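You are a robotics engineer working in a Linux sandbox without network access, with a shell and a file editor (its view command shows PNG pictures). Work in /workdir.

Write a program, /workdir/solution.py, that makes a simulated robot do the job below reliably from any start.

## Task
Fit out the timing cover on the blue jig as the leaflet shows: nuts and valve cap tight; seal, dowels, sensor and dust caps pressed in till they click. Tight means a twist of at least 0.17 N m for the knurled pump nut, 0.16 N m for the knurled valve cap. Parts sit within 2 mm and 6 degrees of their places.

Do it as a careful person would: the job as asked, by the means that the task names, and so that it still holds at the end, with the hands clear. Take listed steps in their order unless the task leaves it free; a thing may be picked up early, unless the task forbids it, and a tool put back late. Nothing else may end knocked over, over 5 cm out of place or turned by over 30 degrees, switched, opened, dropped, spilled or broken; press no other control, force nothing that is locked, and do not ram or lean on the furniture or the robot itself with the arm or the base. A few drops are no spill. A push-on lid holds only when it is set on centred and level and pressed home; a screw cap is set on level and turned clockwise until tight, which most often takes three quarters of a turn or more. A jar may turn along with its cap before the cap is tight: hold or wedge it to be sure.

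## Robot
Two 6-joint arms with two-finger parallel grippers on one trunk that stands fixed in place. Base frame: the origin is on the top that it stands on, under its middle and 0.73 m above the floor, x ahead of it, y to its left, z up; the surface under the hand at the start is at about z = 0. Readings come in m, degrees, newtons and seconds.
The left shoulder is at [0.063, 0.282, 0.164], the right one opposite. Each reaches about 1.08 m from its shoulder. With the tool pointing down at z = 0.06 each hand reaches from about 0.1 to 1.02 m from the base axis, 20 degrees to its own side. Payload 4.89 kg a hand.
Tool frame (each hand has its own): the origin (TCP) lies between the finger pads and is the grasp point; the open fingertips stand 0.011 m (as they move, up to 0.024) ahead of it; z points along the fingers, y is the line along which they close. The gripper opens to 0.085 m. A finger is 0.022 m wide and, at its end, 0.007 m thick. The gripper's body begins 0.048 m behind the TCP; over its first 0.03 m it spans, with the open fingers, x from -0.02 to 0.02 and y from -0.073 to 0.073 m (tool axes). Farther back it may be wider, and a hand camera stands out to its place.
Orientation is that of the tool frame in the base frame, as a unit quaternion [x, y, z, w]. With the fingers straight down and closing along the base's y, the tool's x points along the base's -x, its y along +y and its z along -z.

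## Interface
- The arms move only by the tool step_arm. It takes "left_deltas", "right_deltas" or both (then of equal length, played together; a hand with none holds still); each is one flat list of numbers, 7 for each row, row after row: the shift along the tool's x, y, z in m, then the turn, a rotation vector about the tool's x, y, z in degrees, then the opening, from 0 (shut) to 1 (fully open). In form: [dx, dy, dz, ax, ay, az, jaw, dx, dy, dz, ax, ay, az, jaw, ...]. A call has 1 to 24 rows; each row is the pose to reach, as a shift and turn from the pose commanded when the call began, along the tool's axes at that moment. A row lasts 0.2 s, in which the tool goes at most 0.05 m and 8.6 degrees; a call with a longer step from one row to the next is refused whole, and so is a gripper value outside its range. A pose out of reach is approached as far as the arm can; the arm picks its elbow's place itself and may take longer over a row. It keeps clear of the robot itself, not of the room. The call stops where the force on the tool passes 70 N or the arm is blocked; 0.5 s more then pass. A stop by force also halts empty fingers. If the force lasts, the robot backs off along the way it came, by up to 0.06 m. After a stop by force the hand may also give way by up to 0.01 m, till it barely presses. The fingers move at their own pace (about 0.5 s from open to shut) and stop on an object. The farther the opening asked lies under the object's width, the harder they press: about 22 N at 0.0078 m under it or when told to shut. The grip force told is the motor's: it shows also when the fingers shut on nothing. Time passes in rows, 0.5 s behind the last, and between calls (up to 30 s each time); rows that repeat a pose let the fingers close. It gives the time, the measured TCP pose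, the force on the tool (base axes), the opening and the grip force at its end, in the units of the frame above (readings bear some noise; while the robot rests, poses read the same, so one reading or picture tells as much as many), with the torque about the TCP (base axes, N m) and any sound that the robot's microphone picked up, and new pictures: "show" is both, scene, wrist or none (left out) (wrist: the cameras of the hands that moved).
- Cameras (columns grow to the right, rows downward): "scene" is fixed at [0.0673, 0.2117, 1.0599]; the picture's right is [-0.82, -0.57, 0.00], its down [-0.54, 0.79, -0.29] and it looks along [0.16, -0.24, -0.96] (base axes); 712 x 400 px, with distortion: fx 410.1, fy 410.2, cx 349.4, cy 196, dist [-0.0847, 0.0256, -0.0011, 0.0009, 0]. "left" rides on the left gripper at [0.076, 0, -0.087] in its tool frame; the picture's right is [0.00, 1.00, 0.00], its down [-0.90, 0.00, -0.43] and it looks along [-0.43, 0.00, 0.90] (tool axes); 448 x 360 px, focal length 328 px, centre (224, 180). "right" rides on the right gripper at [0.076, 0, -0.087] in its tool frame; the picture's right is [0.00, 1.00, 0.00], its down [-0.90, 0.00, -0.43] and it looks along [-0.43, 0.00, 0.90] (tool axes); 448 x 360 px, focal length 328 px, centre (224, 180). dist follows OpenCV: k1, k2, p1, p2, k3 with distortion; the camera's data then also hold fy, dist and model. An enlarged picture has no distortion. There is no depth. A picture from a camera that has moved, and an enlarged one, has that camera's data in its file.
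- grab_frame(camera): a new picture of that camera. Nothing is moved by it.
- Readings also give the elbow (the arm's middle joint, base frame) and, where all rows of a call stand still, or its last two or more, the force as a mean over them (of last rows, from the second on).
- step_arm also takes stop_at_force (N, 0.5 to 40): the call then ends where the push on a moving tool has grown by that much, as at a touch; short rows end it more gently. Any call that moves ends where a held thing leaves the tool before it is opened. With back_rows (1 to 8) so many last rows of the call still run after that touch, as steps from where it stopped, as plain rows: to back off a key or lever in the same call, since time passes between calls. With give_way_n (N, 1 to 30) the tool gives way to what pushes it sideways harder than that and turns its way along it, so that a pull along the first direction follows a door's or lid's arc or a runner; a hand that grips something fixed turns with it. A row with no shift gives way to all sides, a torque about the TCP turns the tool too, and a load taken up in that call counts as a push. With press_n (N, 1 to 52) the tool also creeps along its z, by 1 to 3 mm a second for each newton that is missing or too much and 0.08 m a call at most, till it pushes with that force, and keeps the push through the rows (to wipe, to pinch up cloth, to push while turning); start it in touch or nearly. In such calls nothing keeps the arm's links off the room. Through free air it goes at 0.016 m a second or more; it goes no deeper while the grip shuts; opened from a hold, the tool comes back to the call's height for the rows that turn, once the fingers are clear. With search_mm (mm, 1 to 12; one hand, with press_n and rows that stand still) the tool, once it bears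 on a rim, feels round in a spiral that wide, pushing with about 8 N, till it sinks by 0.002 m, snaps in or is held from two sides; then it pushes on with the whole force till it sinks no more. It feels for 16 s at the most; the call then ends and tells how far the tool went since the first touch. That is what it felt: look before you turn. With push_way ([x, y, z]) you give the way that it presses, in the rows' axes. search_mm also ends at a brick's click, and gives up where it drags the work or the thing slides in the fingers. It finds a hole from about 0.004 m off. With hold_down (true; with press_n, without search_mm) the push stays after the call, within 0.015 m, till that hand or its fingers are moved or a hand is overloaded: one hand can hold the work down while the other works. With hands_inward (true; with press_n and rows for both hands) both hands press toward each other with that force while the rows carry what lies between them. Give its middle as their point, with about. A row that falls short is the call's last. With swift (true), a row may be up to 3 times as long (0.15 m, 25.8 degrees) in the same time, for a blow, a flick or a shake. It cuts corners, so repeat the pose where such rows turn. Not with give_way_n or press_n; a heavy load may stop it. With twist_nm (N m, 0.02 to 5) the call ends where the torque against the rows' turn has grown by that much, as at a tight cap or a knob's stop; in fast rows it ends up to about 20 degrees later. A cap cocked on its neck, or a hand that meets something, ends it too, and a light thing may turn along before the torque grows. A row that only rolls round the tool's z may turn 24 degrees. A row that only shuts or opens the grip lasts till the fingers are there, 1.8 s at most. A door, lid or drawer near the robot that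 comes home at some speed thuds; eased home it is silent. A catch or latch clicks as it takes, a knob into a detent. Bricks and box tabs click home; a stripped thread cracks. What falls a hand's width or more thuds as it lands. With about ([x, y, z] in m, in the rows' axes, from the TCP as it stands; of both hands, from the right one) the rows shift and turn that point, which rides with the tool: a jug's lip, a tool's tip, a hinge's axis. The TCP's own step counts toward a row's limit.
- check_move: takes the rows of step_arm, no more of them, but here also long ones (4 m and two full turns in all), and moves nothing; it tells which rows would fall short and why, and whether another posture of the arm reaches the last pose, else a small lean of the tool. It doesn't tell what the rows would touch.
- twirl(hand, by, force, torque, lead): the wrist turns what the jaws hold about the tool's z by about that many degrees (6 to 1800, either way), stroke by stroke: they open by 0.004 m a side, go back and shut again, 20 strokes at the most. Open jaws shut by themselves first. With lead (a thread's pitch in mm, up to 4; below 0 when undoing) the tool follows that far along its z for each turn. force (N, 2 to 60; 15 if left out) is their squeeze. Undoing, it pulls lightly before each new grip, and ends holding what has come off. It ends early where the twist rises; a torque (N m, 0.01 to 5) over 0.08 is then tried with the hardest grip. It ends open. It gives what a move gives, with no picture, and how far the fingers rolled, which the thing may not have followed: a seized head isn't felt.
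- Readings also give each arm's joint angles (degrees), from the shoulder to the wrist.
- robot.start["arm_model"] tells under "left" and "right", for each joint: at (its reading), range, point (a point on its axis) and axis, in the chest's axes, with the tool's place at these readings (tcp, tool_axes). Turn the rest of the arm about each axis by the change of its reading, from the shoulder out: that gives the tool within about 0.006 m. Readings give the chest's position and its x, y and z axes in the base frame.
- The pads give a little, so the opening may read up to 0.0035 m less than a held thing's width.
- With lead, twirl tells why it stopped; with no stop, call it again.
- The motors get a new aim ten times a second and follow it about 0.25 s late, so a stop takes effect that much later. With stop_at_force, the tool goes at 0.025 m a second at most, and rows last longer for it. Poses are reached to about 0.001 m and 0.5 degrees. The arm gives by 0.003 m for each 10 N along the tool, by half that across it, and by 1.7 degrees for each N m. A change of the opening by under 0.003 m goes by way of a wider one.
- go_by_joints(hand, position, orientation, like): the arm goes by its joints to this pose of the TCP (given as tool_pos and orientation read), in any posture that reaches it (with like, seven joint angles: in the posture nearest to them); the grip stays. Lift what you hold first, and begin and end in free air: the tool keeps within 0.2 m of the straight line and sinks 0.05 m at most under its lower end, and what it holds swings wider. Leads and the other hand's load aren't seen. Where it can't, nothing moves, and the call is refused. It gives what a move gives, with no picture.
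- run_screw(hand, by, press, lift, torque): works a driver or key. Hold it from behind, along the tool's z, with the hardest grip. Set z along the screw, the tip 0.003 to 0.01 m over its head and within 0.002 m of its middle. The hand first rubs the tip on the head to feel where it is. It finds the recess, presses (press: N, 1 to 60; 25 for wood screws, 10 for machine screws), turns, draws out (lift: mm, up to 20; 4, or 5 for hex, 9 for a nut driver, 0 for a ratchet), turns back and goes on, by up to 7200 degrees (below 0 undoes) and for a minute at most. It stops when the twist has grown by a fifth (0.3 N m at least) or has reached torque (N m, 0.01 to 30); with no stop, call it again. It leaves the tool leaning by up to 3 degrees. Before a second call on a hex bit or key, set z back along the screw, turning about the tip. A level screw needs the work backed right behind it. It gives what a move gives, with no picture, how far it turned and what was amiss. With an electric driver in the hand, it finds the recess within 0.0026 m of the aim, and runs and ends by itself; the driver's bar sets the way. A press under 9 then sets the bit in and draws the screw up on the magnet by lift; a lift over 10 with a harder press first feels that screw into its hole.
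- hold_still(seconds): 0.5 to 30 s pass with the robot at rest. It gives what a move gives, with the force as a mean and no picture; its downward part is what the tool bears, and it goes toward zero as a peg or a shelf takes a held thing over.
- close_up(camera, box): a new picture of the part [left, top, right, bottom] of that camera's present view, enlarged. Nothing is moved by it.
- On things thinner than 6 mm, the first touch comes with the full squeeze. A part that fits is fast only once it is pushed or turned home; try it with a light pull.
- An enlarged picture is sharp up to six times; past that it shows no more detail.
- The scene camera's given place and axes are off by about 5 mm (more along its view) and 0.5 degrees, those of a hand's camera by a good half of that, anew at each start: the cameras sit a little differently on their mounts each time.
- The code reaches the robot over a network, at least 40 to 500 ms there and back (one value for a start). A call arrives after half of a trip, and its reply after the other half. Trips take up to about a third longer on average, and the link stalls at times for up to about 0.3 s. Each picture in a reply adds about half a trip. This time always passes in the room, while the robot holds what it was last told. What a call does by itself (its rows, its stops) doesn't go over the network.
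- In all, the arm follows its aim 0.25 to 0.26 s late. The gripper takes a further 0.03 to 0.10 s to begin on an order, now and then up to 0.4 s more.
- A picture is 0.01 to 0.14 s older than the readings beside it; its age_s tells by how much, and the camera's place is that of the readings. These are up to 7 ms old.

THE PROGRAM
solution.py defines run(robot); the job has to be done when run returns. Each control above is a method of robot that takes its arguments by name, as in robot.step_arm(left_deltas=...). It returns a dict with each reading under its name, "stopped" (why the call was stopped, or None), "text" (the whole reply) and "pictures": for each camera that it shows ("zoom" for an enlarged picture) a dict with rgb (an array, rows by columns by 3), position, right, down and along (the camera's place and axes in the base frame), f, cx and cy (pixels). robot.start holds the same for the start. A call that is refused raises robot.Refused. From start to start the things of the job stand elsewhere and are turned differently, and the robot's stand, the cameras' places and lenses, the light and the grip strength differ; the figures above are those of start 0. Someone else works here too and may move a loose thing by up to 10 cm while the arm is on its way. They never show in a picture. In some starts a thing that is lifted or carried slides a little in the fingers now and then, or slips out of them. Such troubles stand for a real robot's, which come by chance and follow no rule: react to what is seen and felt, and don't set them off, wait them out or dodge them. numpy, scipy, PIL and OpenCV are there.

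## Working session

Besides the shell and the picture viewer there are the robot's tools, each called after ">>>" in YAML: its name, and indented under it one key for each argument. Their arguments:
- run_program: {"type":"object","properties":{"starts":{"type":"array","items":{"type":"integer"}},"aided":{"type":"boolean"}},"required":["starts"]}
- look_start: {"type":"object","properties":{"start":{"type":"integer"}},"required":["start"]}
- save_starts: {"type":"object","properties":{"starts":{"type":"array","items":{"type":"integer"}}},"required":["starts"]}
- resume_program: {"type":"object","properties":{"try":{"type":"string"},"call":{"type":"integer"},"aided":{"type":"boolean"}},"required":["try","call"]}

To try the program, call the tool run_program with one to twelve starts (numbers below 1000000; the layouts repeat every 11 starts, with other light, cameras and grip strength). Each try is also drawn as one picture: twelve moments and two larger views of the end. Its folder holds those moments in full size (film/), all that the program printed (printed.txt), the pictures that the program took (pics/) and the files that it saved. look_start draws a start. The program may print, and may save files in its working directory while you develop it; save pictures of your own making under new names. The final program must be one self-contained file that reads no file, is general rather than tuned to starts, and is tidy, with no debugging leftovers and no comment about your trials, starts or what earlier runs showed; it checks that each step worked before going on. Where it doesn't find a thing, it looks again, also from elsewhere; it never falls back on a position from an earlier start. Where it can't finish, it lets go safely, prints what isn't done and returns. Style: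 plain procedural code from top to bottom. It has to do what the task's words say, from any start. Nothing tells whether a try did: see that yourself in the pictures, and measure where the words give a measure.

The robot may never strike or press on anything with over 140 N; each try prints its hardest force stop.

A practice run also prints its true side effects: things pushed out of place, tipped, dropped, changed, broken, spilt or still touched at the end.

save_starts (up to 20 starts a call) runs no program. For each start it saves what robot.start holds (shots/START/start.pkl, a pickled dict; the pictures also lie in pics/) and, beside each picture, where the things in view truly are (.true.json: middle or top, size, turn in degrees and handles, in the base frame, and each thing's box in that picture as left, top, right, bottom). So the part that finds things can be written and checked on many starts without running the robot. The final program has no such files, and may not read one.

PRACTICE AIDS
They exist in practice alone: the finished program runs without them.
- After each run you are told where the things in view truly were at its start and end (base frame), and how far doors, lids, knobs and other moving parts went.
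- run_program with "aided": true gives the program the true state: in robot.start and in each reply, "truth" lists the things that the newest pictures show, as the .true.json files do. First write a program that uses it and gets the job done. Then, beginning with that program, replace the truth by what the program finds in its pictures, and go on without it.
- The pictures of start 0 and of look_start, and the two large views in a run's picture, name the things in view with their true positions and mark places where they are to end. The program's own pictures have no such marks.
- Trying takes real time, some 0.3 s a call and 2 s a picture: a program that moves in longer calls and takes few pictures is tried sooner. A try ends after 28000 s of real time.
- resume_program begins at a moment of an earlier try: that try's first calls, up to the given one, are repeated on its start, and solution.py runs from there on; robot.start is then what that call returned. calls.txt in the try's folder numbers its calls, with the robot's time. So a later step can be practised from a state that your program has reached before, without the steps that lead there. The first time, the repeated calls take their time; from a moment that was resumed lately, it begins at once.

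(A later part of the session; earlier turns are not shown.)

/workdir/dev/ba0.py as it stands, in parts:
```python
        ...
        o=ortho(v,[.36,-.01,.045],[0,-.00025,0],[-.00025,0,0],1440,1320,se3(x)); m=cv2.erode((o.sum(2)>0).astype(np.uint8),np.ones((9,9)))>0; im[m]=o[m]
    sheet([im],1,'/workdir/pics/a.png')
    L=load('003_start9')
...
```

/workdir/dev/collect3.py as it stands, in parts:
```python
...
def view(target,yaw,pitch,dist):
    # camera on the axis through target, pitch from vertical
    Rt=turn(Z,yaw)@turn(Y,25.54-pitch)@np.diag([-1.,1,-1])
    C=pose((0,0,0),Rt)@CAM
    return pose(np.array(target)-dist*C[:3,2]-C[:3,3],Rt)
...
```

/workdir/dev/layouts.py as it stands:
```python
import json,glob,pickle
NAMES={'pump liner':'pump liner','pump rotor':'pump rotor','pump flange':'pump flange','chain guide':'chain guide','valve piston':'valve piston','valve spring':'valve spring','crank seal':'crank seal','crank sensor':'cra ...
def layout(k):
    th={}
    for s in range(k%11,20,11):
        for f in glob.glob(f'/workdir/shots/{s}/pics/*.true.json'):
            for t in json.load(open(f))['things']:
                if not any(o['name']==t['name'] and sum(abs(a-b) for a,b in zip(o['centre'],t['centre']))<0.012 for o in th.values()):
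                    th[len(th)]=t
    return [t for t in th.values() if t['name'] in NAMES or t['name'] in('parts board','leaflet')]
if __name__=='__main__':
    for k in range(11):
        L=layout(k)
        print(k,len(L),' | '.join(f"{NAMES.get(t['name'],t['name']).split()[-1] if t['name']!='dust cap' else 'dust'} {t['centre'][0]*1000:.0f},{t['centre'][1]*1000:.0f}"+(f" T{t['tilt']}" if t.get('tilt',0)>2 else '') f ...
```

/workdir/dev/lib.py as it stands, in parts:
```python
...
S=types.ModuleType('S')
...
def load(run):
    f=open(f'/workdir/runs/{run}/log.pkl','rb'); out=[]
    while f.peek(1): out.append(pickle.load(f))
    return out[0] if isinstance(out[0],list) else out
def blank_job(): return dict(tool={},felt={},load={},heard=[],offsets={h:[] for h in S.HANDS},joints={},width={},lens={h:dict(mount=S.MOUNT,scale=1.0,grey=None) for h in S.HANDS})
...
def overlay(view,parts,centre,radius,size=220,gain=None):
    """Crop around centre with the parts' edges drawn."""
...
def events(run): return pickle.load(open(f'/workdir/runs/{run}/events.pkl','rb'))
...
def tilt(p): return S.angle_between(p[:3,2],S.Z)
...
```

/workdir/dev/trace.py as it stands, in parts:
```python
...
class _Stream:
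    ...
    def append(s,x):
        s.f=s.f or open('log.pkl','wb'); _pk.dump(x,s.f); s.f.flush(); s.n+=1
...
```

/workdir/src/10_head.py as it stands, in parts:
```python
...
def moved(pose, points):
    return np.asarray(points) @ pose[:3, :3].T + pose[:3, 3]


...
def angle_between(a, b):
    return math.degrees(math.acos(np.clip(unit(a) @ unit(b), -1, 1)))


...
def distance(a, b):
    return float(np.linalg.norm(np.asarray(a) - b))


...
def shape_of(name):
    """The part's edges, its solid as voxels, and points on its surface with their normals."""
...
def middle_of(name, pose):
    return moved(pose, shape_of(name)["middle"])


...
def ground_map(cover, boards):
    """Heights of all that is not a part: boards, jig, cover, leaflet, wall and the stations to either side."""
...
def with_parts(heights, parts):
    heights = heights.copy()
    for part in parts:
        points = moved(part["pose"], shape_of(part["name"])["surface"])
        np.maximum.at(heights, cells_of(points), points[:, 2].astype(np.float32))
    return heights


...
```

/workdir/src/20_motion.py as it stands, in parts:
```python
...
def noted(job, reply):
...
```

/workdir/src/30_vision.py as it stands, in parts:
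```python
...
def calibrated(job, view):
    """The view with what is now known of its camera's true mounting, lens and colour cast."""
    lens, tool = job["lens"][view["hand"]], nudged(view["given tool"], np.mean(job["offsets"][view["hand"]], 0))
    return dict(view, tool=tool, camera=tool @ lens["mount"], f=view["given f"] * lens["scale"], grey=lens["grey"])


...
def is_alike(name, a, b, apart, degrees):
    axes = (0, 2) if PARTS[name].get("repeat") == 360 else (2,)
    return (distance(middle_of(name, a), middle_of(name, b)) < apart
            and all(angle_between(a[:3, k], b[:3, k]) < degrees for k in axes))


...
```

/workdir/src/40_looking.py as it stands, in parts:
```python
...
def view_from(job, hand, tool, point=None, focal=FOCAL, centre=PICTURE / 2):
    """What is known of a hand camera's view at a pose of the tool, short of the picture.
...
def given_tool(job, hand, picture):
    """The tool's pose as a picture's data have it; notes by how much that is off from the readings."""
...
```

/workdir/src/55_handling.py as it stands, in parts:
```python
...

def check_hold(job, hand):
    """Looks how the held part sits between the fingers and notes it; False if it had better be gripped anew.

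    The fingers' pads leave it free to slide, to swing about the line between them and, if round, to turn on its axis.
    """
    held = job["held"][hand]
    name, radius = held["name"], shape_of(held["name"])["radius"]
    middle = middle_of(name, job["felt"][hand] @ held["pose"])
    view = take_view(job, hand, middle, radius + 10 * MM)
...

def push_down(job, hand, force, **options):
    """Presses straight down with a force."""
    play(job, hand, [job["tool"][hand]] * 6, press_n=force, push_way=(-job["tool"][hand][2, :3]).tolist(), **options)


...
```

```bash
cd /workdir/dev; cat > h2.py <<'E'
"""collects check_hold cases"""
from lib import *
import gc
for run in sys.argv[1:]:
    log=load(run); ev=events(run); want={e[1] for e in ev if e[0]=='check_hold'}
    job0=blank_job(); V={}
    for i,(n,k,r,_) in enumerate(log):
        S.noted(job0,r)
        if n in('grab_frame','close_up') and k['camera']!='scene' and r.get('pictures'):
            hand=k['camera']; p=list(r['pictures'].values())[0]; T=S.given_tool(job0,hand,p)
            if i in want:
                v=S.view_from(job0,hand,T,S.moved(T@S.MOUNT,.12*S.Z),p['f'],np.array([p['cx'],p['cy']])); V[i]=dict(v,rgb=p['rgb'],truth=r.get('truth') or [])
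    out=[]
    for e in ev:
        if e[0]=='check_hold' and e[1] in V:
            job=dict(e[3]); job['offsets']=job0['offsets']; h=e[4][0]; view=S.calibrated(job,V[e[1]]); held=job['held'][h]
            m=S.middle_of(held['name'],view['tool']@held['pose']); t=min([t for t in view['truth'] if NAMES.get(t['name'])==held['name']] or [dict(centre=m,tilt=-1)],key=lambda t:S.distance(t['centre'],m))
            out.append(dict(id=f'{run[:3]}_{run[9:]}:{e[1]}',view=view,hand=h,held=held,felt=job['felt'],truth=t,station=job['station'],boards=job['boards'],fitted=job['fitted'],was=e[5]))
    pickle.dump(out,open(f'/tmp/hold_{run}.pkl','wb')); print(run,len(out),flush=True); del log; gc.collect()
E
R=$(ls ../runs | grep -E '^01[234568]_'); echo $R | tr ' ' '\n' | xargs -P2 -n5 python h2.py | tr '\n' ' '
```

```text
013_start36 12 012_start33 15 012_start38 16 013_start37 19 012_start41 16 013_start39 15 013_start34 15 013_start40 15 013_start35 15 013_start42 15 013_start43 16 014_start47 14 013_start52 15 014_start48 19 014_start44 15 014_start49 15 014_start45 17 014_start50 15 014_start46 15 014_start51 15 014_start53 15 015_start108 5 014_start54 16 014_start58 15 016_start112 5 016_start115 6 018_start302 7 016_start116 4 018_start303 7 016_start118 4 018_start304 5 016_start120 7 018_start305 7 018_start307 8 018_start308 8 018_start309 3 018_start310 5 Traceback (most recent call last):
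  File "/workdir/dev/h2.py", line 5, in <module>
    log=load(run); ev=events(run); want={e[1] for e in ev if e[0]=='check_hold'}
  File "/workdir/dev/lib.py", line 11, in load
    f=open(f'/workdir/runs/{run}/log.pkl','rb'); out=[]
FileNotFoundError: [Errno 2] No such file or directory: '/workdir/runs/015_start101/log.pkl'
Traceback (most recent call last):
  File "/workdir/dev/h2.py", line 5, in <module>
    log=load(run); ev=events(run); want={e[1] for e in ev if e[0]=='check_hold'}
  File "/workdir/dev/lib.py", line 11, in load
    f=open(f'/workdir/runs/{run}/log.pkl','rb'); out=[]
FileNotFoundError: [Errno 2] No such file or directory: '/workdir/runs/015_start109/log.pkl'
Traceback (most recent call last):
  File "/workdir/dev/h2.py", line 5, in <module>
    log=load(run); ev=events(run); want={e[1] for e in ev if e[0]=='check_hold'}
  File "/workdir/dev/lib.py", line 11, in load
    f=open(f'/workdir/runs/{run}/log.pkl','rb'); out=[]
FileNotFoundError: [Errno 2] No such file or directory: '/workdir/runs/014_start63/log.pkl'
```

```bash
cd /workdir/dev; python h2.py 016_start110 016_start111 015_start104 | tr '\n' ' '; cat > h3.py <<'E'
"""replays check_hold on all cases: per-guess scores"""
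from lib import *
np.set_printoptions(precision=2,suppress=True,linewidth=200)
def cases(files):
    for f in files:
        C=pickle.load(open(f,'rb')); ground=None
        for c in C:
            ground=S.ground_map(c['station'],c['boards']) if ground is None else ground
            yield c,dict(held={c['hand']:dict(c['held'])},felt=c['felt'],fixed=S.with_parts(ground,c['fitted']))
if __name__=='__main__':
  out=[]
  for c,job in cases(sorted(glob.glob('/tmp/hold_*.pkl'))[int(sys.argv[1])::2]):
    S.take_view=lambda *a:c['view']; name=c['held']['name']; L=[]; like=S.likeness
    def spy(n,pose,p,h):
        s=like(n,pose,p,h); L.append((s,pose)); return s
    S.likeness=spy; r=S.check_hold(job,c['hand']); S.likeness=like
    T=c['view']['tool']; out.append(dict(id=c['id'],name=name,r=r,fits=L,before=T@c['held']['pose'],after=T@job['held'][c['hand']]['pose'],truth=c['truth'],tool=T))
  pickle.dump(out,open(f'/tmp/h3_{sys.argv[1]}.pkl','wb'))
E
cat > h4.py <<'E'
from lib import *
np.set_printoptions(precision=2,suppress=True,linewidth=200)
O=sum((pickle.load(open(f'/tmp/h3_{k}.pkl','rb')) for k in (0,1)),[]); print(len(O))
import collections; by=collections.defaultdict(list)
for o in sorted(O,key=lambda o:(o['name'],o['id'])):
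    n=o['name']; t=o['truth']; e0=S.distance(S.middle_of(n,o['before']),t['centre'])*1e3; e1=S.distance(S.middle_of(n,o['after']),t['centre'])*1e3
    tl=lambda p:min(tilt(p),180-tilt(p)); tt=min(t['tilt'],180-t['tilt'])
    far=[s for s,p in o['fits'][1:5] if not S.is_alike(n,p,o['before'],.0018,4)]
    own=o['fits'][0]; slid=e0>2.2 or tt>4
    if not slid: by[n].append((own[0],own[0]+.1-max(far+[0]),S.distance(S.middle_of(n,own[1]),S.middle_of(n,o['before']))*1e3,S.angle_between(own[1][:3,2],o['before'][:3,2])))
    if slid or not o['r']: print(o['id'],n,'ok' if o['r'] else 'REGRIP','SLID' if slid else 'FALSE',f"err {e0:.1f}->{e1:.1f} true tilt {tt} est {tl(o['after']):.0f}",[f"{s:.2f}/{tl(p):.0f}" for s,p in o['fits']])
for n,v in by.items():
    v=np.array(v); print(f'{n:13}',len(v),'own',np.sort(v[:,0])[:4],'margin',np.sort(v[:,1])[:4],'shift',np.sort(v[:,2])[-3:],'ang',np.sort(v[:,3])[-4:])
E
time (python h3.py 0 & python h3.py 1; wait); python h4.py
```

```text
016_start110 0 016_start111 5 015_start104 5 446
013_42:159 chain guide ok SLID err 2.6->0.4 true tilt 1 est 0 ['0.91/0', '0.90/1', '0.91/0', '0.60/12', '0.78/3']
013_40:160 crank seal ok SLID err 2.3->2.3 true tilt 1 est 0 ['0.64/1', '0.64/1', '0.64/1', '0.53/9', '0.42/17']
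014_47:1428 dowel ok SLID err 2.2->2.2 true tilt 0 est 0 ['0.78/2', '0.80/2', '-0.01/2', '0.80/23', '0.54/12']
018_303:602 dowel REGRIP FALSE err 0.8->2.2 true tilt 0 est 23 ['0.64/1', '0.34/4', '0.65/2', '0.79/23', '0.57/18']
012_33:278 pump flange ok SLID err 9.8->9.6 true tilt 0 est 1 ['0.74/1', '0.73/1', '0.74/1', '0.66/10', '0.59/10']
012_38:276 pump flange ok SLID err 9.7->9.6 true tilt 1 est 0 ['0.50/0', '0.50/0', '0.50/0', '0.38/20', '0.39/6']
012_38:324 pump flange ok SLID err 10.1->10.1 true tilt 1 est 0 ['0.70/0', '0.68/0', '0.70/0', '0.63/13', '0.59/15']
012_41:313 pump flange ok SLID err 10.2->10.0 true tilt 0 est 1 ['0.65/1', '0.65/1', '0.65/1', '0.60/11', '0.63/6']
013_34:243 pump flange ok SLID err 9.3->9.6 true tilt 0 est 1 ['0.64/1', '0.64/1', '0.65/1', '0.51/14', '0.56/18']
013_35:296 pump flange ok SLID err 10.0->10.2 true tilt 0 est 5 ['0.73/5', '0.73/6', '0.72/5', '0.67/13', '0.73/7']
013_36:259 pump flange ok SLID err 10.3->10.4 true tilt 0 est 0 ['0.78/0', '0.77/0', '0.79/0', '0.67/8', '0.72/3']
013_37:273 pump flange ok SLID err 10.1->10.0 true tilt 0 est 1 ['0.71/1', '0.71/1', '0.71/1', '0.67/4', '0.63/5']
013_39:269 pump flange ok SLID err 10.4->10.2 true tilt 0 est 3 ['0.66/3', '0.66/3', '0.64/0', '0.65/15', '0.68/9']
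013_40:293 pump flange ok SLID err 10.1->10.1 true tilt 0 est 0 ['0.57/0', '0.57/1', '0.58/0', '0.55/19', '0.53/16']
013_42:278 pump flange ok SLID err 10.7->9.9 true tilt 5 est 10 ['0.76/10', '0.75/10', '0.71/3', '0.64/16', '0.75/11']
013_43:382 pump flange ok SLID err 10.7->10.2 true tilt 0 est 1 ['0.69/1', '0.68/1', '0.70/1', '0.64/12', '0.65/5']
013_52:425 pump flange ok SLID err 10.3->10.2 true tilt 0 est 1 ['0.68/1', '0.68/1', '0.69/1', '0.64/13', '0.68/13']
014_44:258 pump flange ok SLID err 10.5->11.0 true tilt 0 est 6 ['0.69/6', '0.69/6', '0.69/6', '0.69/15', '0.69/8']
014_45:276 pump flange ok SLID err 9.5->10.5 true tilt 0 est 1 ['0.65/1', '0.65/2', '0.63/0', '0.59/11', '0.40/17']
014_46:277 pump flange ok SLID err 9.7->10.6 true tilt 0 est 5 ['0.73/5', '0.73/5', '0.73/5', '0.73/14', '0.73/7']
014_47:266 pump flange ok SLID err 10.5->9.7 true tilt 0 est 1 ['0.76/1', '0.72/0', '0.78/1', '0.67/10', '0.71/12']
014_48:333 pump flange ok SLID err 11.0->11.1 true tilt 0 est 0 ['0.67/0', '0.67/0', '0.67/0', '0.61/10', '0.57/8']
014_49:377 pump flange ok SLID err 9.8->9.5 true tilt 0 est 1 ['0.68/1', '0.69/1', '0.68/1', '0.56/10', '0.49/11']
014_50:269 pump flange ok SLID err 9.8->10.2 true tilt 1 est 2 ['0.70/2', '0.70/2', '0.70/2', '0.68/14', '0.59/10']
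014_51:277 pump flange ok SLID err 9.7->9.8 true tilt 0 est 1 ['0.58/1', '0.58/1', '0.56/1', '0.54/18', '0.57/17']
014_53:251 pump flange ok SLID err 9.9->10.4 true tilt 0 est 2 ['0.75/2', '0.78/6', '0.74/0', '0.74/16', '0.80/10']
014_54:257 pump flange ok SLID err 9.1->10.3 true tilt 0 est 2 ['0.69/2', '0.69/2', '0.68/1', '0.66/13', '0.63/10']
014_58:261 pump flange ok SLID err 10.2->10.2 true tilt 0 est 0 ['0.79/0', '0.78/0', '0.79/0', '0.78/1', '0.65/8']
016_116:847 pump flange ok SLID err 10.0->10.2 true tilt 1 est 1 ['0.70/1', '0.69/1', '0.70/1', '0.68/10', '0.58/15']
016_118:714 pump flange ok SLID err 9.7->9.9 true tilt 1 est 1 ['0.74/1', '0.72/1', '0.73/1', '0.58/10', '0.61/12']
016_120:630 pump flange ok SLID err 9.8->9.7 true tilt 0 est 1 ['0.72/1', '0.72/1', '0.73/1', '0.69/15', '0.71/11']
018_302:337 pump flange ok SLID err 10.4->10.3 true tilt 0 est 0 ['0.62/0', '0.62/0', '0.62/0', '0.53/10', '0.47/15']
018_303:388 pump flange ok SLID err 10.2->11.2 true tilt 0 est 1 ['0.70/1', '0.69/1', '0.70/1', '0.69/12', '0.58/13']
018_304:358 pump flange ok SLID err 9.5->9.6 true tilt 0 est 0 ['0.64/0', '0.64/0', '0.65/0', '0.61/11', '0.65/15']
018_305:399 pump flange ok SLID err 10.8->10.5 true tilt 0 est 0 ['0.69/0', '0.69/0', '0.69/1', '0.64/12', '0.70/10']
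018_307:291 pump flange ok SLID err 9.8->10.3 true tilt 0 est 4 ['0.69/4', '0.69/4', '0.69/4', '0.70/14', '0.69/6']
018_308:387 pump flange ok SLID err 9.7->10.2 true tilt 0 est 6 ['0.71/6', '0.71/6', '0.71/6', '0.70/14', '0.71/8']
018_309:537 pump flange ok SLID err 10.6->10.0 true tilt 3 est 8 ['0.78/8', '0.77/8', '0.76/4', '0.68/13', '0.76/10']
018_310:581 pump flange ok SLID err 9.6->10.1 true tilt 1 est 1 ['0.61/1', '0.61/1', '0.60/1', '0.57/14', '0.45/18']
014_45:194 pump liner REGRIP SLID err 2.9->1.7 true tilt 23 est 21 ['0.32/5', '0.25/6', '0.25/1', '0.58/21', '0.16/18']
014_48:219 pump liner REGRIP SLID err 1.9->1.0 true tilt 17 est 17 ['0.35/2', '0.52/4', '0.49/9', '0.39/11', '0.69/17']
014_48:254 pump liner REGRIP SLID err 1.9->0.8 true tilt 22 est 21 ['0.32/4', '0.21/3', '0.32/3', '0.63/21', '0.19/22']
014_49:407 pump nut REGRIP FALSE err 1.8->1.4 true tilt 4 est 4 ['0.80/4', '0.80/4', '0.82/4', '0.85/4', '0.52/17']
014_46:251 pump rotor REGRIP FALSE err 0.4->0.4 true tilt 0 est 0 ['0.25/3', '0.30/1', '0.27/2', '0.36/16', '0.32/17']
013_37:473 valve piston REGRIP FALSE err 0.3->2.7 true tilt 0 est 14 ['0.33/2', '0.46/0', '0.30/0', '0.52/14', '0.25/10']
013_43:646 valve piston REGRIP FALSE err 0.6->1.8 true tilt 0 est 6 ['0.42/6', '0.38/2', '0.37/2', '0.51/12', '0.39/11']
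014_54:448 valve piston REGRIP FALSE err 0.1->2.1 true tilt 0 est 6 ['0.58/6', '0.44/0', '0.39/2', '0.50/12', '0.31/14']
018_304:455 valve piston REGRIP FALSE err 0.9->3.4 true tilt 1 est 12 ['0.43/2', '0.42/2', '0.34/2', '0.40/15', '0.57/12']
018_307:358 valve piston REGRIP FALSE err 0.9->6.0 true tilt 0 est 3 ['0.33/2', '0.32/3', '0.49/3', '0.34/14', '0.32/10']
chain guide   33 own [0.66 0.84 0.86 0.86] margin [-0.    0.1   0.13  0.19] shift [0.54 0.69 1.81] ang [1.42 2.35 2.59 2.68]
crank seal    22 own [0.46 0.48 0.5  0.51] margin [0.06 0.07 0.07 0.08] shift [0.59 0.75 1.15] ang [0.36 1.62 1.93 2.31]
crank sensor  30 own [0.31 0.34 0.35 0.39] margin [0.03 0.08 0.1  0.1 ] shift [0.86 0.9  1.28] ang [1.3  1.51 1.77 2.82]
dowel         57 own [0.62 0.64 0.65 0.68] margin [-0.05  0.04  0.04  0.05] shift [1.02 1.19 1.37] ang [1.69 1.83 1.94 2.07]
dust cap      55 own [0.54 0.6  0.62 0.67] margin [0.12 0.13 0.14 0.14] shift [0.72 0.73 0.73] ang [1.54 1.57 1.6  1.75]
pump liner    41 own [0.46 0.47 0.47 0.48] margin [0.15 0.16 0.19 0.2 ] shift [0.69 0.8  0.8 ] ang [1.3  1.4  1.43 1.6 ]
pump nut      45 own [0.75 0.78 0.8  0.8 ] margin [0.06 0.2  0.21 0.25] shift [0.56 0.6  0.74] ang [0.57 0.82 0.83 4.35]
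pump rotor    31 own [0.25 0.28 0.3  0.31] margin [-0.01  0.02  0.03  0.03] shift [0.71 1.13 1.15] ang [1.23 1.31 2.69 2.86]
valve cap     29 own [0.6  0.6  0.72 0.73] margin [0.11 0.11 0.11 0.14] shift [0.36 0.57 1.02] ang [2.36 2.38 2.39 2.59]
valve piston  33 own [0.33 0.33 0.36 0.4 ] margin [-0.08 -0.06 -0.04  0.  ] shift [0.85 2.13 2.14] ang [2.24 2.81 6.1  6.35]
valve spring  29 own [0.49 0.57 0.59 0.6 ] margin [0.03 0.05 0.08 0.09] shift [0.63 0.64 0.77] ang [2.82 3.02 3.1  3.14]
real	0m46.163s
user	1m26.655s
sys	0m1.235s
```

```bash
cd /workdir/dev; cat > h5.py <<'E'
from h3 import *
from e2 import grid
ims=[]
for spec in sys.argv[1:]:
    run=spec.split(':')[0].replace('_','_start')
    for c,job in cases([f'/tmp/hold_{run}.pkl']):
        if c['id']==spec:
            S.take_view=lambda *a:c['view']; n=c['held']['name']; S.check_hold(job,c['hand']); T=c['view']['tool']
            for p in (c['held']['pose'],job['held'][c['hand']]['pose']): ims.append(overlay(c['view'],[(n,T@p)],S.middle_of(n,T@c['held']['pose']),S.shape_of(n)['radius']*1.1,400))
cv2.imwrite('/workdir/pics/a.png',np.vstack([np.hstack(ims[k:k+4]) for k in range(0,len(ims),4)])[...,::-1])
E
python h5.py 014_44:258 018_308:387 014_46:277 014_58:261
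```

```text
(no output)
```

View /workdir/pics/a.png

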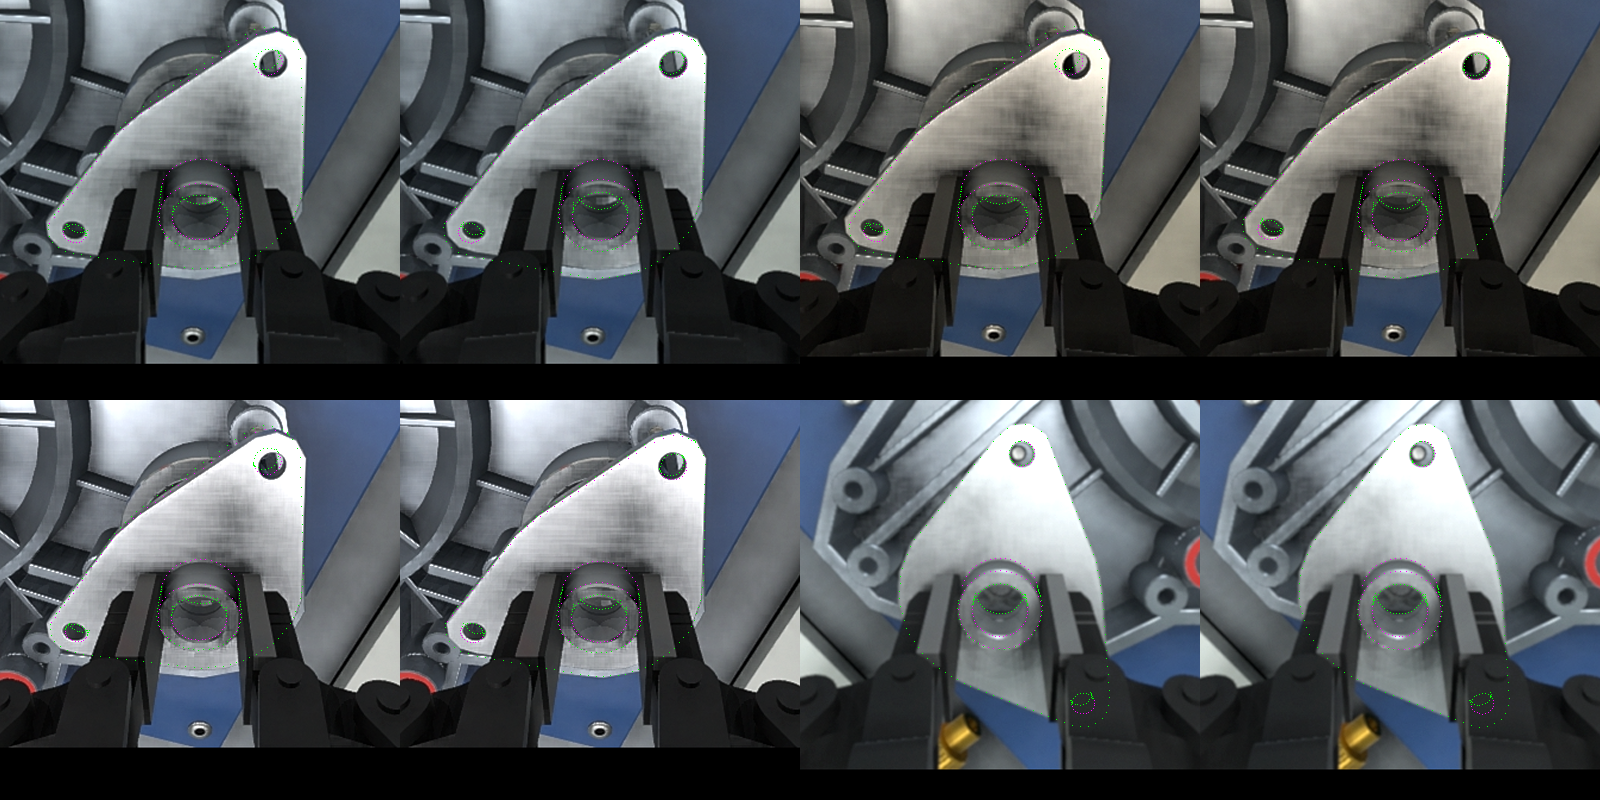

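```bash
cd /workdir; for r in $(ls runs | grep -E '^01[3468]_'); do [ -f runs/$r/trace.txt ] && echo -n "${r:0:3}_${r:9}: $(python dev/an.py $r | grep -o 'FLANGE@[^|]*' | cut -c1-60); "; done; echo; cd dev; cat > h6.py <<'E'
from h3 import *
import inspect as I
src=open('/workdir/src/55_handling.py').read(); src=src[src.index('def check_hold'):src.index('def push_down')]
res={}
C=[(c,j) for c,j in ((c,dict(j,fixed=None)) for c,j in cases(sorted(glob.glob('/tmp/hold_*.pkl')))) if c['held']['name']=='pump flange']
for c,job in C:
    fixed=S.with_parts(S.ground_map(c['station'],c['boards']),c['fitted']); row=[]
    for k in (20,100,200,400):
        exec(src.replace('20 * y',f'{k} * y'),S.__dict__); job=dict(held={c['hand']:dict(c['held'])},felt=c['felt'],fixed=fixed)
        S.take_view=lambda *a:c['view']; said=[]; S._say=lambda *a:said.extend(a); S.check_hold(job,c['hand']); p=c['view']['tool']@job['held'][c['hand']]['pose']
        row.append(f"{said[1]:.2f} {np.round(said[2],1)} {np.round(said[3],1)}".ljust(42))
    print(c['id'].ljust(12),c['truth']['tilt'],*row)
E
python h6.py
```

```text
013_34: FLANGE@223 .*3 ; 013_35: FLANGE@254 pick_upFAIL@266 inspNone spot1 check_holdFAIL@296; 013_36: ; 013_37: FLANGE@255 .*2 top-1.0 ; 013_39: ; 013_40: ; 013_42: FLANGE@256 check_holdFAIL@278 installFAIL@278 put spot2 spot; 013_43: ; 013_52: ; 014_44: FLANGE@240 .*3 S ; 014_45: ; 014_46: FLANGE@260 .*3 S ; 014_47: ; 014_48: FLANGE@315 planR-15c22 .*3 S ; 014_49: FLANGE@330 i0.64T17 benchR-45c43 put . ; 014_50: ; 014_51: FLANGE@256 .*3 S ; 014_53: FLANGE@230 .*3 S ; 014_54: FLANGE@237 .*3 S ; 014_58: FLANGE@241 .*2 top-1.1 ; 016_110: ; 016_111: ; 016_112: ; 016_115: ; 016_116: FLANGE@797 put spot1 i0.67T30 . ; 016_118: FLANGE@661 put spot4 i0.70T41 . ; 016_120: FLANGE@576 put spot2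 . ; 018_302: FLANGE@290 i0.66T17 benchR-45w25t0c43 put . ; 018_303: FLANGE@368 .*3 S ; 018_304: ; 018_305: FLANGE@382 .*3 S ; 018_307: FLANGE@271 .*3 S ; 018_308: FLANGE@369 .*3 S ; 018_309: FLANGE@517 .*3 S ; 018_310: ; 
012_33:278   0 0.84 [ 0.3 -0.  -0.1] [ 0.  -0.5 -2. ]     0.84 [ 0.3 -0.  -0.1] [ 0.  -0.3 -1.9]     0.84 [ 0.3 -0.  -0.1] [ 0.  -0.2 -1.9]     0.84 [ 0.3 -0.  -0.1] [ 0.  -0.  -1.9]    
012_38:276   1 0.60 [ 0.  -0.  -0.1] [4.6 0.4 4.6]        0.61 [-0.  -0.  -0.1] [4.7 0.2 4.7]        0.60 [-0.1 -0.  -0.1] [4.7 0.1 4.7]        0.60 [-0.1 -0.  -0.1] [4.7 0.  4.7]       
012_38:324   1 0.80 [0. 0. 0.] [-0.1  0.2 -0.9]           0.80 [0.1 0.  0. ] [-0.1  0.1 -0.9]        0.80 [0.1 0.  0. ] [-0.1  0.1 -0.9]        0.80 [0.1 0.  0.1] [-0.1  0.  -0.9]       
012_41:313   0 0.75 [ 0.3 -0.  -0.3] [ 0.  -0.6 -0.1]     0.75 [ 0.3 -0.  -0.3] [ 0.  -0.3 -0.1]     0.75 [ 0.3 -0.  -0.3] [ 0.1 -0.1 -0.1]     0.75 [ 0.3 -0.  -0.3] [ 0.  -0.  -0.1]    
013_34:243   0 0.74 [ 0.6  0.  -0.1] [ 0.  -0.9 -0.4]     0.74 [ 0.6  0.  -0.1] [ 0.  -0.5 -0.4]     0.74 [ 0.6  0.  -0.1] [ 0.  -0.2 -0.3]     0.74 [ 0.6  0.  -0.2] [ 0.  -0.1 -0.3]    
013_35:296   0 0.83 [-0.2 -0.  -0.2] [ 0.  -5.4  2.4]     0.81 [-0.5 -0.   0.1] [ 0.  -0.5  1.7]     0.81 [-0.5 -0.   0.1] [ 0.  -0.2  1.6]     0.81 [-0.5 -0.   0.1] [ 0.  -0.   1.6]    
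013_36:259   0 0.88 [ 0.1 -0.   0. ] [-2.1  0.   7.9]     0.88 [ 0.1 -0.   0. ] [-2.1  0.   7.9]     0.88 [ 0.1 -0.   0. ] [-2.1  0.   7.9]     0.88 [ 0.1 -0.   0. ] [-2.1  0.   7.9]    
013_37:273   0 0.81 [-0.1 -0.   0.6] [ 0.1 -1.1 -0.3]     0.81 [-0.2 -0.   0.7] [ 0.1 -0.5 -0.3]     0.81 [-0.2 -0.   0.7] [ 0.1 -0.2 -0.4]     0.81 [-0.2 -0.   0.7] [ 0.1 -0.  -0.4]    
013_39:269   0 0.76 [ 0.3 -0.  -0.1] [-0.  -3.1 -0.6]     0.74 [ 0.4 -0.  -0.1] [-0.  -0.1 -0.1]     0.74 [ 0.4  0.  -0.1] [-0.  -0.  -0.1]     0.74 [ 0.4  0.  -0.1] [-0.  -0.  -0.1]    
013_40:293   0 0.67 [-0.  0.  0.] [ 0.  -0.   6.3]        0.67 [-0.  0.  0.] [ 0.  -0.   6.3]        0.67 [-0.  0.  0.] [ 0.  -0.   6.3]        0.67 [-0.  0.  0.] [ 0.  -0.   6.3]       
013_42:278   5 0.86 [ 0.6 -0.   0.5] [ 0.  -9.8  3. ]     0.76 [-0.  -0.   0.4] [0.  0.  1.4]        0.76 [-0.1 -0.   0.4] [0.  0.  1.4]        0.76 [-0.1 -0.   0.4] [0.  0.  1.4]       
013_43:382   0 0.79 [ 0.7  0.  -0. ] [-0.  -0.8 -0. ]     0.79 [ 0.7  0.  -0.1] [ 0.  -0.5  0.1]     0.80 [ 0.7  0.  -0.1] [ 0.  -0.2  0.1]     0.80 [ 0.7  0.  -0.1] [ 0.  -0.1  0.1]    
013_52:425   0 0.78 [ 0.3 -0.   0. ] [ 0.  -0.5 -0.1]     0.78 [ 0.2 -0.   0. ] [ 0.  -0.2 -0. ]     0.78 [ 0.2 -0.  -0. ] [ 0.  -0.1 -0. ]     0.78 [ 0.2 -0.  -0. ] [ 0. -0.  0.]       
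014_44:258   0 0.79 [-0.4  0.  -0.1] [-0.  -6.2  3.2]     0.73 [-0.6  0.   0.2] [ 0.  -0.6  2.2]     0.73 [-0.6  0.   0.2] [ 0.  -0.2  2.2]     0.73 [-0.6  0.   0.2] [ 0.  -0.   2.1]    
014_45:276   0 0.75 [ 1.  -0.  -0.1] [ 0.  -1.4  2.9]     0.73 [ 0.2 -0.   0. ] [ 0.  -0.1  2.4]     0.73 [ 0.1 -0.   0.1] [0.  0.  2.3]        0.74 [ 0.5 -0.  -0.1] [-0.  -0.   2.1]    
014_46:277   0 0.83 [-0.9 -0.  -0.1] [ 0.  -4.7  3.2]     0.80 [-1.1 -0.   0.1] [ 0.  -0.5  2.5]     0.79 [-1.1 -0.   0.1] [ 0.  -0.2  2.5]     0.79 [-1.1 -0.   0.1] [ 0.  -0.   2.5]    
014_47:266   0 0.86 [ 0.9 -0.  -0. ] [-1.9 -0.4 -7.2]     0.85 [ 0.9 -0.  -0.1] [-1.9 -0.2 -7.2]     0.85 [ 1.  -0.  -0.1] [-1.9 -0.1 -7.3]     0.85 [ 1.  -0.  -0.1] [-1.9 -0.  -7.3]    
014_48:333   0 0.77 [ 0.2 -0.   0.4] [0.5 0.2 1.9]        0.77 [ 0.2 -0.   0.4] [0.5 0.1 1.9]        0.77 [ 0.2 -0.   0.4] [0.5 0.1 1.9]        0.77 [ 0.2 -0.   0.4] [0.6 0.  2. ]       
014_49:377   0 0.78 [-0.3 -0.   0. ] [ 0.  -0.4  0.1]     0.78 [-0.4 -0.  -0. ] [ 0.  -0.2  0.1]     0.77 [-0.4 -0.  -0. ] [ 0.  -0.1  0.1]     0.77 [-0.4 -0.  -0. ] [ 0.  -0.   0.1]    
014_50:269   1 0.80 [-0.4 -0.   0.1] [ 0.1 -1.8 -3.5]     0.81 [-0.4 -0.   0.1] [ 0.1 -0.8 -3.7]     0.81 [-1.  -0.   0.2] [ 0.1 -0.2 -3.4]     0.80 [-1.1 -0.   0.3] [ 0.1 -0.  -3.4]    
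014_51:277   0 0.68 [ 0.1 -0.   0.1] [ 0.  -1.   0.2]     0.68 [ 0.1 -0.   0. ] [ 0.  -0.4  0.2]     0.68 [ 0. -0. -0.] [ 0.  -0.1  0.2]        0.68 [ 0. -0. -0.] [ 0.  -0.   0.2]       
014_53:251   0 0.85 [-0.6 -0.   0.1] [ 0.  -2.5  2.7]     0.84 [-0.6 -0.   0.3] [ 0.  -0.2  2.2]     0.84 [-0.6 -0.   0.3] [ 0.  -0.1  2.2]     0.84 [-0.6 -0.   0.3] [ 0.  -0.   2.2]    
014_54:257   0 0.79 [-1.2  0.   0.1] [ 0.1 -1.5  0.6]     0.80 [-1.2  0.   0.1] [ 0.1 -0.6  0.4]     0.79 [-1.2  0.   0.1] [ 0.1 -0.2  0.4]     0.79 [-1.3  0.   0.1] [ 0.1 -0.   0.4]    
014_58:261   0 0.89 [-0.1 -0.  -0.1] [-0.1  0.2  0.3]     0.89 [-0.  -0.  -0.1] [-0.1  0.1  0.2]     0.89 [-0.  -0.  -0.1] [-0.1  0.   0.2]     0.89 [-0.  -0.  -0.1] [-0.1  0.   0.2]    
016_116:847  1 0.80 [-0.2  0.   0.2] [-0.   0.4  0.3]     0.80 [-0.2  0.   0.2] [-0.   0.2  0.3]     0.80 [-0.2  0.   0.2] [-0.   0.1  0.3]     0.80 [-0.2  0.   0.2] [-0.   0.   0.3]    
016_118:714  1 0.84 [ 0.3 -0.   0. ] [ 0.  -0.3 -0.1]     0.83 [ 0.2 -0.   0. ] [ 0.  -0.2 -0.1]     0.83 [ 0.2 -0.   0. ] [ 0.  -0.1 -0.2]     0.83 [ 0.2 -0.   0. ] [ 0.  -0.  -0.2]    
016_120:630  0 0.82 [ 0.2 -0.  -0.2] [ 0.1 -0.8 -0.1]     0.83 [ 0.2 -0.  -0.2] [ 0.1 -0.4  0.1]     0.84 [ 0.3 -0.  -0.2] [ 0.1 -0.2  0.2]     0.84 [ 0.3 -0.  -0.2] [ 0.1 -0.1  0.2]    
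018_302:337  0 0.72 [ 0.3 -0.  -0.2] [0.  0.1 0. ]        0.72 [ 0.2 -0.  -0.2] [0.  0.1 0. ]        0.72 [ 0.2 -0.  -0.1] [0. 0. 0.]           0.72 [ 0.2 -0.  -0.1] [0. 0. 0.]          
018_303:388  0 0.80 [-1.  0.  0.] [ 0.1 -0.9  0.1]        0.80 [-1.  0.  0.] [ 0.1 -0.1 -0.1]        0.80 [-0.9  0.  -0. ] [ 0.1 -0.  -0.1]     0.80 [-0.9  0.  -0. ] [ 0.1 -0.  -0.1]    
018_304:358  0 0.74 [-0.1 -0.  -0.1] [0.  0.3 0.3]        0.74 [-0.1 -0.  -0.1] [0.  0.1 0.3]        0.74 [-0.1 -0.  -0.1] [0.  0.  0.3]        0.74 [-0.1 -0.  -0.1] [0.  0.  0.3]       
018_305:399  0 0.79 [ 0.5 -0.  -0.1] [ 0.  -0.2 -0.1]     0.79 [ 0.4 -0.  -0.1] [ 0.  -0.1 -0. ]     0.79 [ 0.4 -0.  -0.1] [ 0.  -0.1 -0. ]     0.79 [ 0.4 -0.  -0.1] [ 0. -0. -0.]       
018_307:291  0 0.79 [-0.5 -0.   0. ] [ 0.  -4.3  3.6]     0.78 [-0.6 -0.   0. ] [ 0.  -0.9  2.8]     0.76 [-0.6 -0.   0.1] [ 0.  -0.2  2.7]     0.76 [-0.6 -0.   0.1] [ 0.  -0.   2.7]    
018_308:387  0 0.81 [-0.5 -0.  -0.1] [ 0.  -6.   4.4]     0.78 [-0.6 -0.   0.2] [ 0.  -0.5  3.4]     0.77 [-0.6 -0.   0.2] [ 0.  -0.1  3.3]     0.77 [-0.6 -0.   0.2] [ 0.  -0.   3.3]    
018_309:537  3 0.88 [ 0.6 -0.   0.2] [ 0.1 -8.5 -6.9]     0.78 [-0.  -0.   0.4] [-0.  -0.3 -8. ]     0.78 [-0.1 -0.   0.3] [ 0.  -0.1 -8. ]     0.77 [-0.1 -0.   0.3] [ 0. -0. -8.]       
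018_310:581  1 0.71 [ 0.4 -0.  -0.1] [ 0.  -0.6 -7.2]     0.71 [ 0.4 -0.  -0.2] [ 0.  -0.3 -7.4]     0.71 [ 0.4 -0.  -0.2] [-0.  -0.1 -7.5]     0.71 [ 0.4 -0.  -0.2] [-0.  -0.  -7.5]    
```

```bash
cd /workdir; for r in 014_start44 014_start46 014_start48 014_start51 014_start53 014_start54 014_start58 018_start303 018_start305 018_start307 018_start308 018_start309 013_start34 013_start37 014_start45 014_start50; do echo -n "$r: "; awk '/>> fit_step pump flange/{f=1} f&&/ stop | searched /{printf "%s ", $3 $4 $5 $6} f&&/search_mm/{s=$0; sub(/.*w 0\.[0-9]* /,"",s); printf "{%s} ", substr(s,1,150)} f&&/set_in/{exit}' runs/$r/trace.txt; echo; done; python - <<'E'
import sys; sys.path.insert(0,'dev')
from lib import *
for run in '014_start44 014_start46 014_start48 014_start51 014_start53 014_start54 018_start303 018_start305 018_start307 018_start308 014_start45 014_start50 018_start304 018_start310'.split():
    ev=events(run); e=[e for e in ev if e[0]=='set_in' and e[3]['held'][e[4][0]]['name']=='pump flange'][-1]; log=load(run); row=[]
    for i in range(e[1],e[2]+2):
        for t in log[i][2].get('truth') or []:
            if 'flange' in t['name']: row.append(f"{np.round(np.array(t['centre'])*1000).astype(int).tolist()}y{t['yaw']:.0f}t{t['tilt']}".replace(' ',''))
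    print(run[9:],e[4][0][0],*row); del log
E
```

```text
014_start44: stop[0.2,-0.4,15.2] stop[-0.5,1.1,20.7] stop[0.2,-0.6,19.4] searched[-0.4,0.1,-0.7] 
014_start46: stop[0.0,-0.3,24.7] stop[-0.7,-0.2,23.8] stop[0.1,-0.2,15.3] searched[-0.1,-0.4,-0.8] 
014_start48: stop[-0.3,-0.7,18.3] stop[1.0,0.3,24.7] stop[-0.4,-0.6,11.6] searched[-2.0,0.5,-0.7] 
014_start51: stop[0.2,0.7,23.5] stop[0.3,0.1,22.9] stop[0.2,-0.5,23.2] searched[0.4,1.3,-1.8] 
014_start53: stop[0.0,0.1,23.6] stop[-0.4,0.1,16.6] stop[-0.6,-0.8,14.9] searched[0.7,0.9,-1.5] 
014_start54: stop[0.5,0.1,17.1] stop[-0.5,-0.0,16.0] stop[-0.0,-0.3,15.3] searched[-0.5,-0.2,-1.0] 
014_start58: stop[0.2,1.0,19.3] stop[-0.4,0.5,0.0] 
018_start303: stop[0.3,0.2,23.6] stop[-0.1,-0.1,23.3] stop[0.2,-0.8,17.5] searched[0.3,-0.8,-1.0] 
018_start305: stop[0.6,-1.0,23.5] stop[-0.8,0.6,16.2] stop[-0.5,-0.7,17.2] searched[-0.2,-0.6,-1.9] 
018_start307: stop[-0.2,0.0,23.7] stop[-0.2,0.5,24.4] stop[0.1,-0.6,23.5] searched[-0.5,-0.1,-1.0] 
018_start308: stop[0.2,-0.2,20.9] stop[0.3,-0.1,20.9] stop[0.3,-0.3,16.3] searched[0.2,-0.0,-1.0] 
018_start309: stop[0.0,-0.3,16.6] stop[-0.3,0.1,8.5] stop[0.0,-0.4,5.8] searched[-0.4,1.2,0.8] 
013_start34: stop[0.3,0.5,19.2] stop[-0.4,0.7,19.1] stop[0.1,-0.5,-0.1] 
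013_start37: stop[0.3,-0.4,8.0] stop[-0.4,0.4,1.2] 
014_start45: stop[-0.1,-0.1,0.8] 
014_start50: stop[0.2,0.5,18.2] stop[-0.2,0.5,-0.0] 
44 r [358,-229,82]y-88t6 [358,-229,68]y-89t6 [357,-229,83]y-89t6 [357,-228,74]y-88t6 [358,-230,83]y-89t6 [358,-230,73]y-89t6 [357,-229,52]y-90t0 [357,-229,52]y-90t0 [357,-229,52]y-90t0
46 r [358,-229,81]y-88t5 [358,-230,78]y-88t5 [358,-229,83]y-88t5 [357,-229,77]y-88t5 [358,-230,81]y-88t5 [358,-230,69]y-89t6 [357,-230,52]y-89t0 [357,-230,52]y-89t0 [357,-230,52]y-89t0
48 r [359,-229,80]y-90t0 [358,-230,69]y-90t0 [359,-229,81]y-90t0 [360,-229,76]y-90t0 [360,-230,80]y-90t0 [358,-230,62]y-90t0 [357,-229,52]y-90t0 [357,-229,52]y-90t0 [357,-229,52]y-90t0
51 r [358,-180,81]y-90t1 [358,-180,76]y-90t1 [358,-180,82]y-90t1 [357,-180,75]y-90t1 [358,-181,81]y-90t1 [357,-180,76]y-90t1 [357,-179,52]y-90t0 [357,-179,52]y-90t0 [357,-179,52]y-90t0
53 r [358,-29,82]y-89t2 [358,-29,76]y-89t2 [358,-29,82]y-89t2 [358,-29,70]y-89t5 [358,-30,82]y-89t5 [358,-30,68]y-89t6 [358,-29,52]y-90t0 [358,-29,52]y-90t0 [358,-29,52]y-90t0
54 r [358,-230,82]y-89t1 [358,-229,70]y-89t3 [358,-229,83]y-89t3 [357,-229,69]y-90t5 [358,-231,83]y-90t5 [358,-230,69]y-89t5 [357,-230,52]y-89t0 [357,-229,52]y-89t0 [357,-229,52]y-89t0
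303 r [358,-129,82]y-89t2 [358,-129,77]y-89t2 [358,-129,82]y-89t2 [358,-129,76]y-89t2 [358,-130,82]y-89t2 [358,-130,71]y-89t2 [358,-130,52]y-89t0 [358,-130,52]y-89t0 [358,-130,52]y-89t0
305 r [358,-131,81]y-90t0 [358,-131,76]y-90t0 [358,-130,80]y-90t0 [357,-129,68]y-90t0 [357,-130,81]y-90t0 [357,-131,70]y-90t1 [357,-130,52]y-90t0 [357,-130,52]y-90t0 [357,-130,52]y-90t0
307 r [358,-229,82]y-89t4 [358,-229,77]y-89t4 [358,-229,82]y-89t4 [358,-229,77]y-89t4 [358,-230,82]y-89t4 [358,-230,77]y-89t4 [357,-230,52]y-89t0 [357,-230,52]y-89t0 [357,-230,52]y-89t0
308 r [358,-229,82]y-89t6 [358,-230,74]y-89t6 [358,-229,82]y-89t6 [358,-230,74]y-89t6 [358,-231,82]y-89t6 [358,-230,70]y-88t6 [357,-230,52]y-89t0 [357,-230,52]y-89t0 [357,-230,52]y-89t0
45 l [358,370,81]y-89t1 [358,371,57]y-89t1 [358,371,53]y-89t1 [358,371,52]y-89t0 [358,371,52]y-89t0
50 r [358,-128,81]y-90t1 [358,-129,71]y-90t1 [358,-129,81]y-90t1 [358,-129,58]y-90t1 [358,-129,53]y-90t1 [358,-129,52]y-90t0 [358,-129,52]y-90t0
304 r [357,-180,81]y-90t0 [357,-180,57]y-90t0 [358,-180,52]y-90t0 [358,-180,52]y-90t0 [358,-180,52]y-90t0
310 r [359,-229,81]y-90t1 [358,-229,58]y-90t1 [358,-229,82]y-90t1 [358,-230,57]y-90t1 [358,-229,53]y-90t1 [357,-229,52]y-90t0 [357,-229,52]y-90t0
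```

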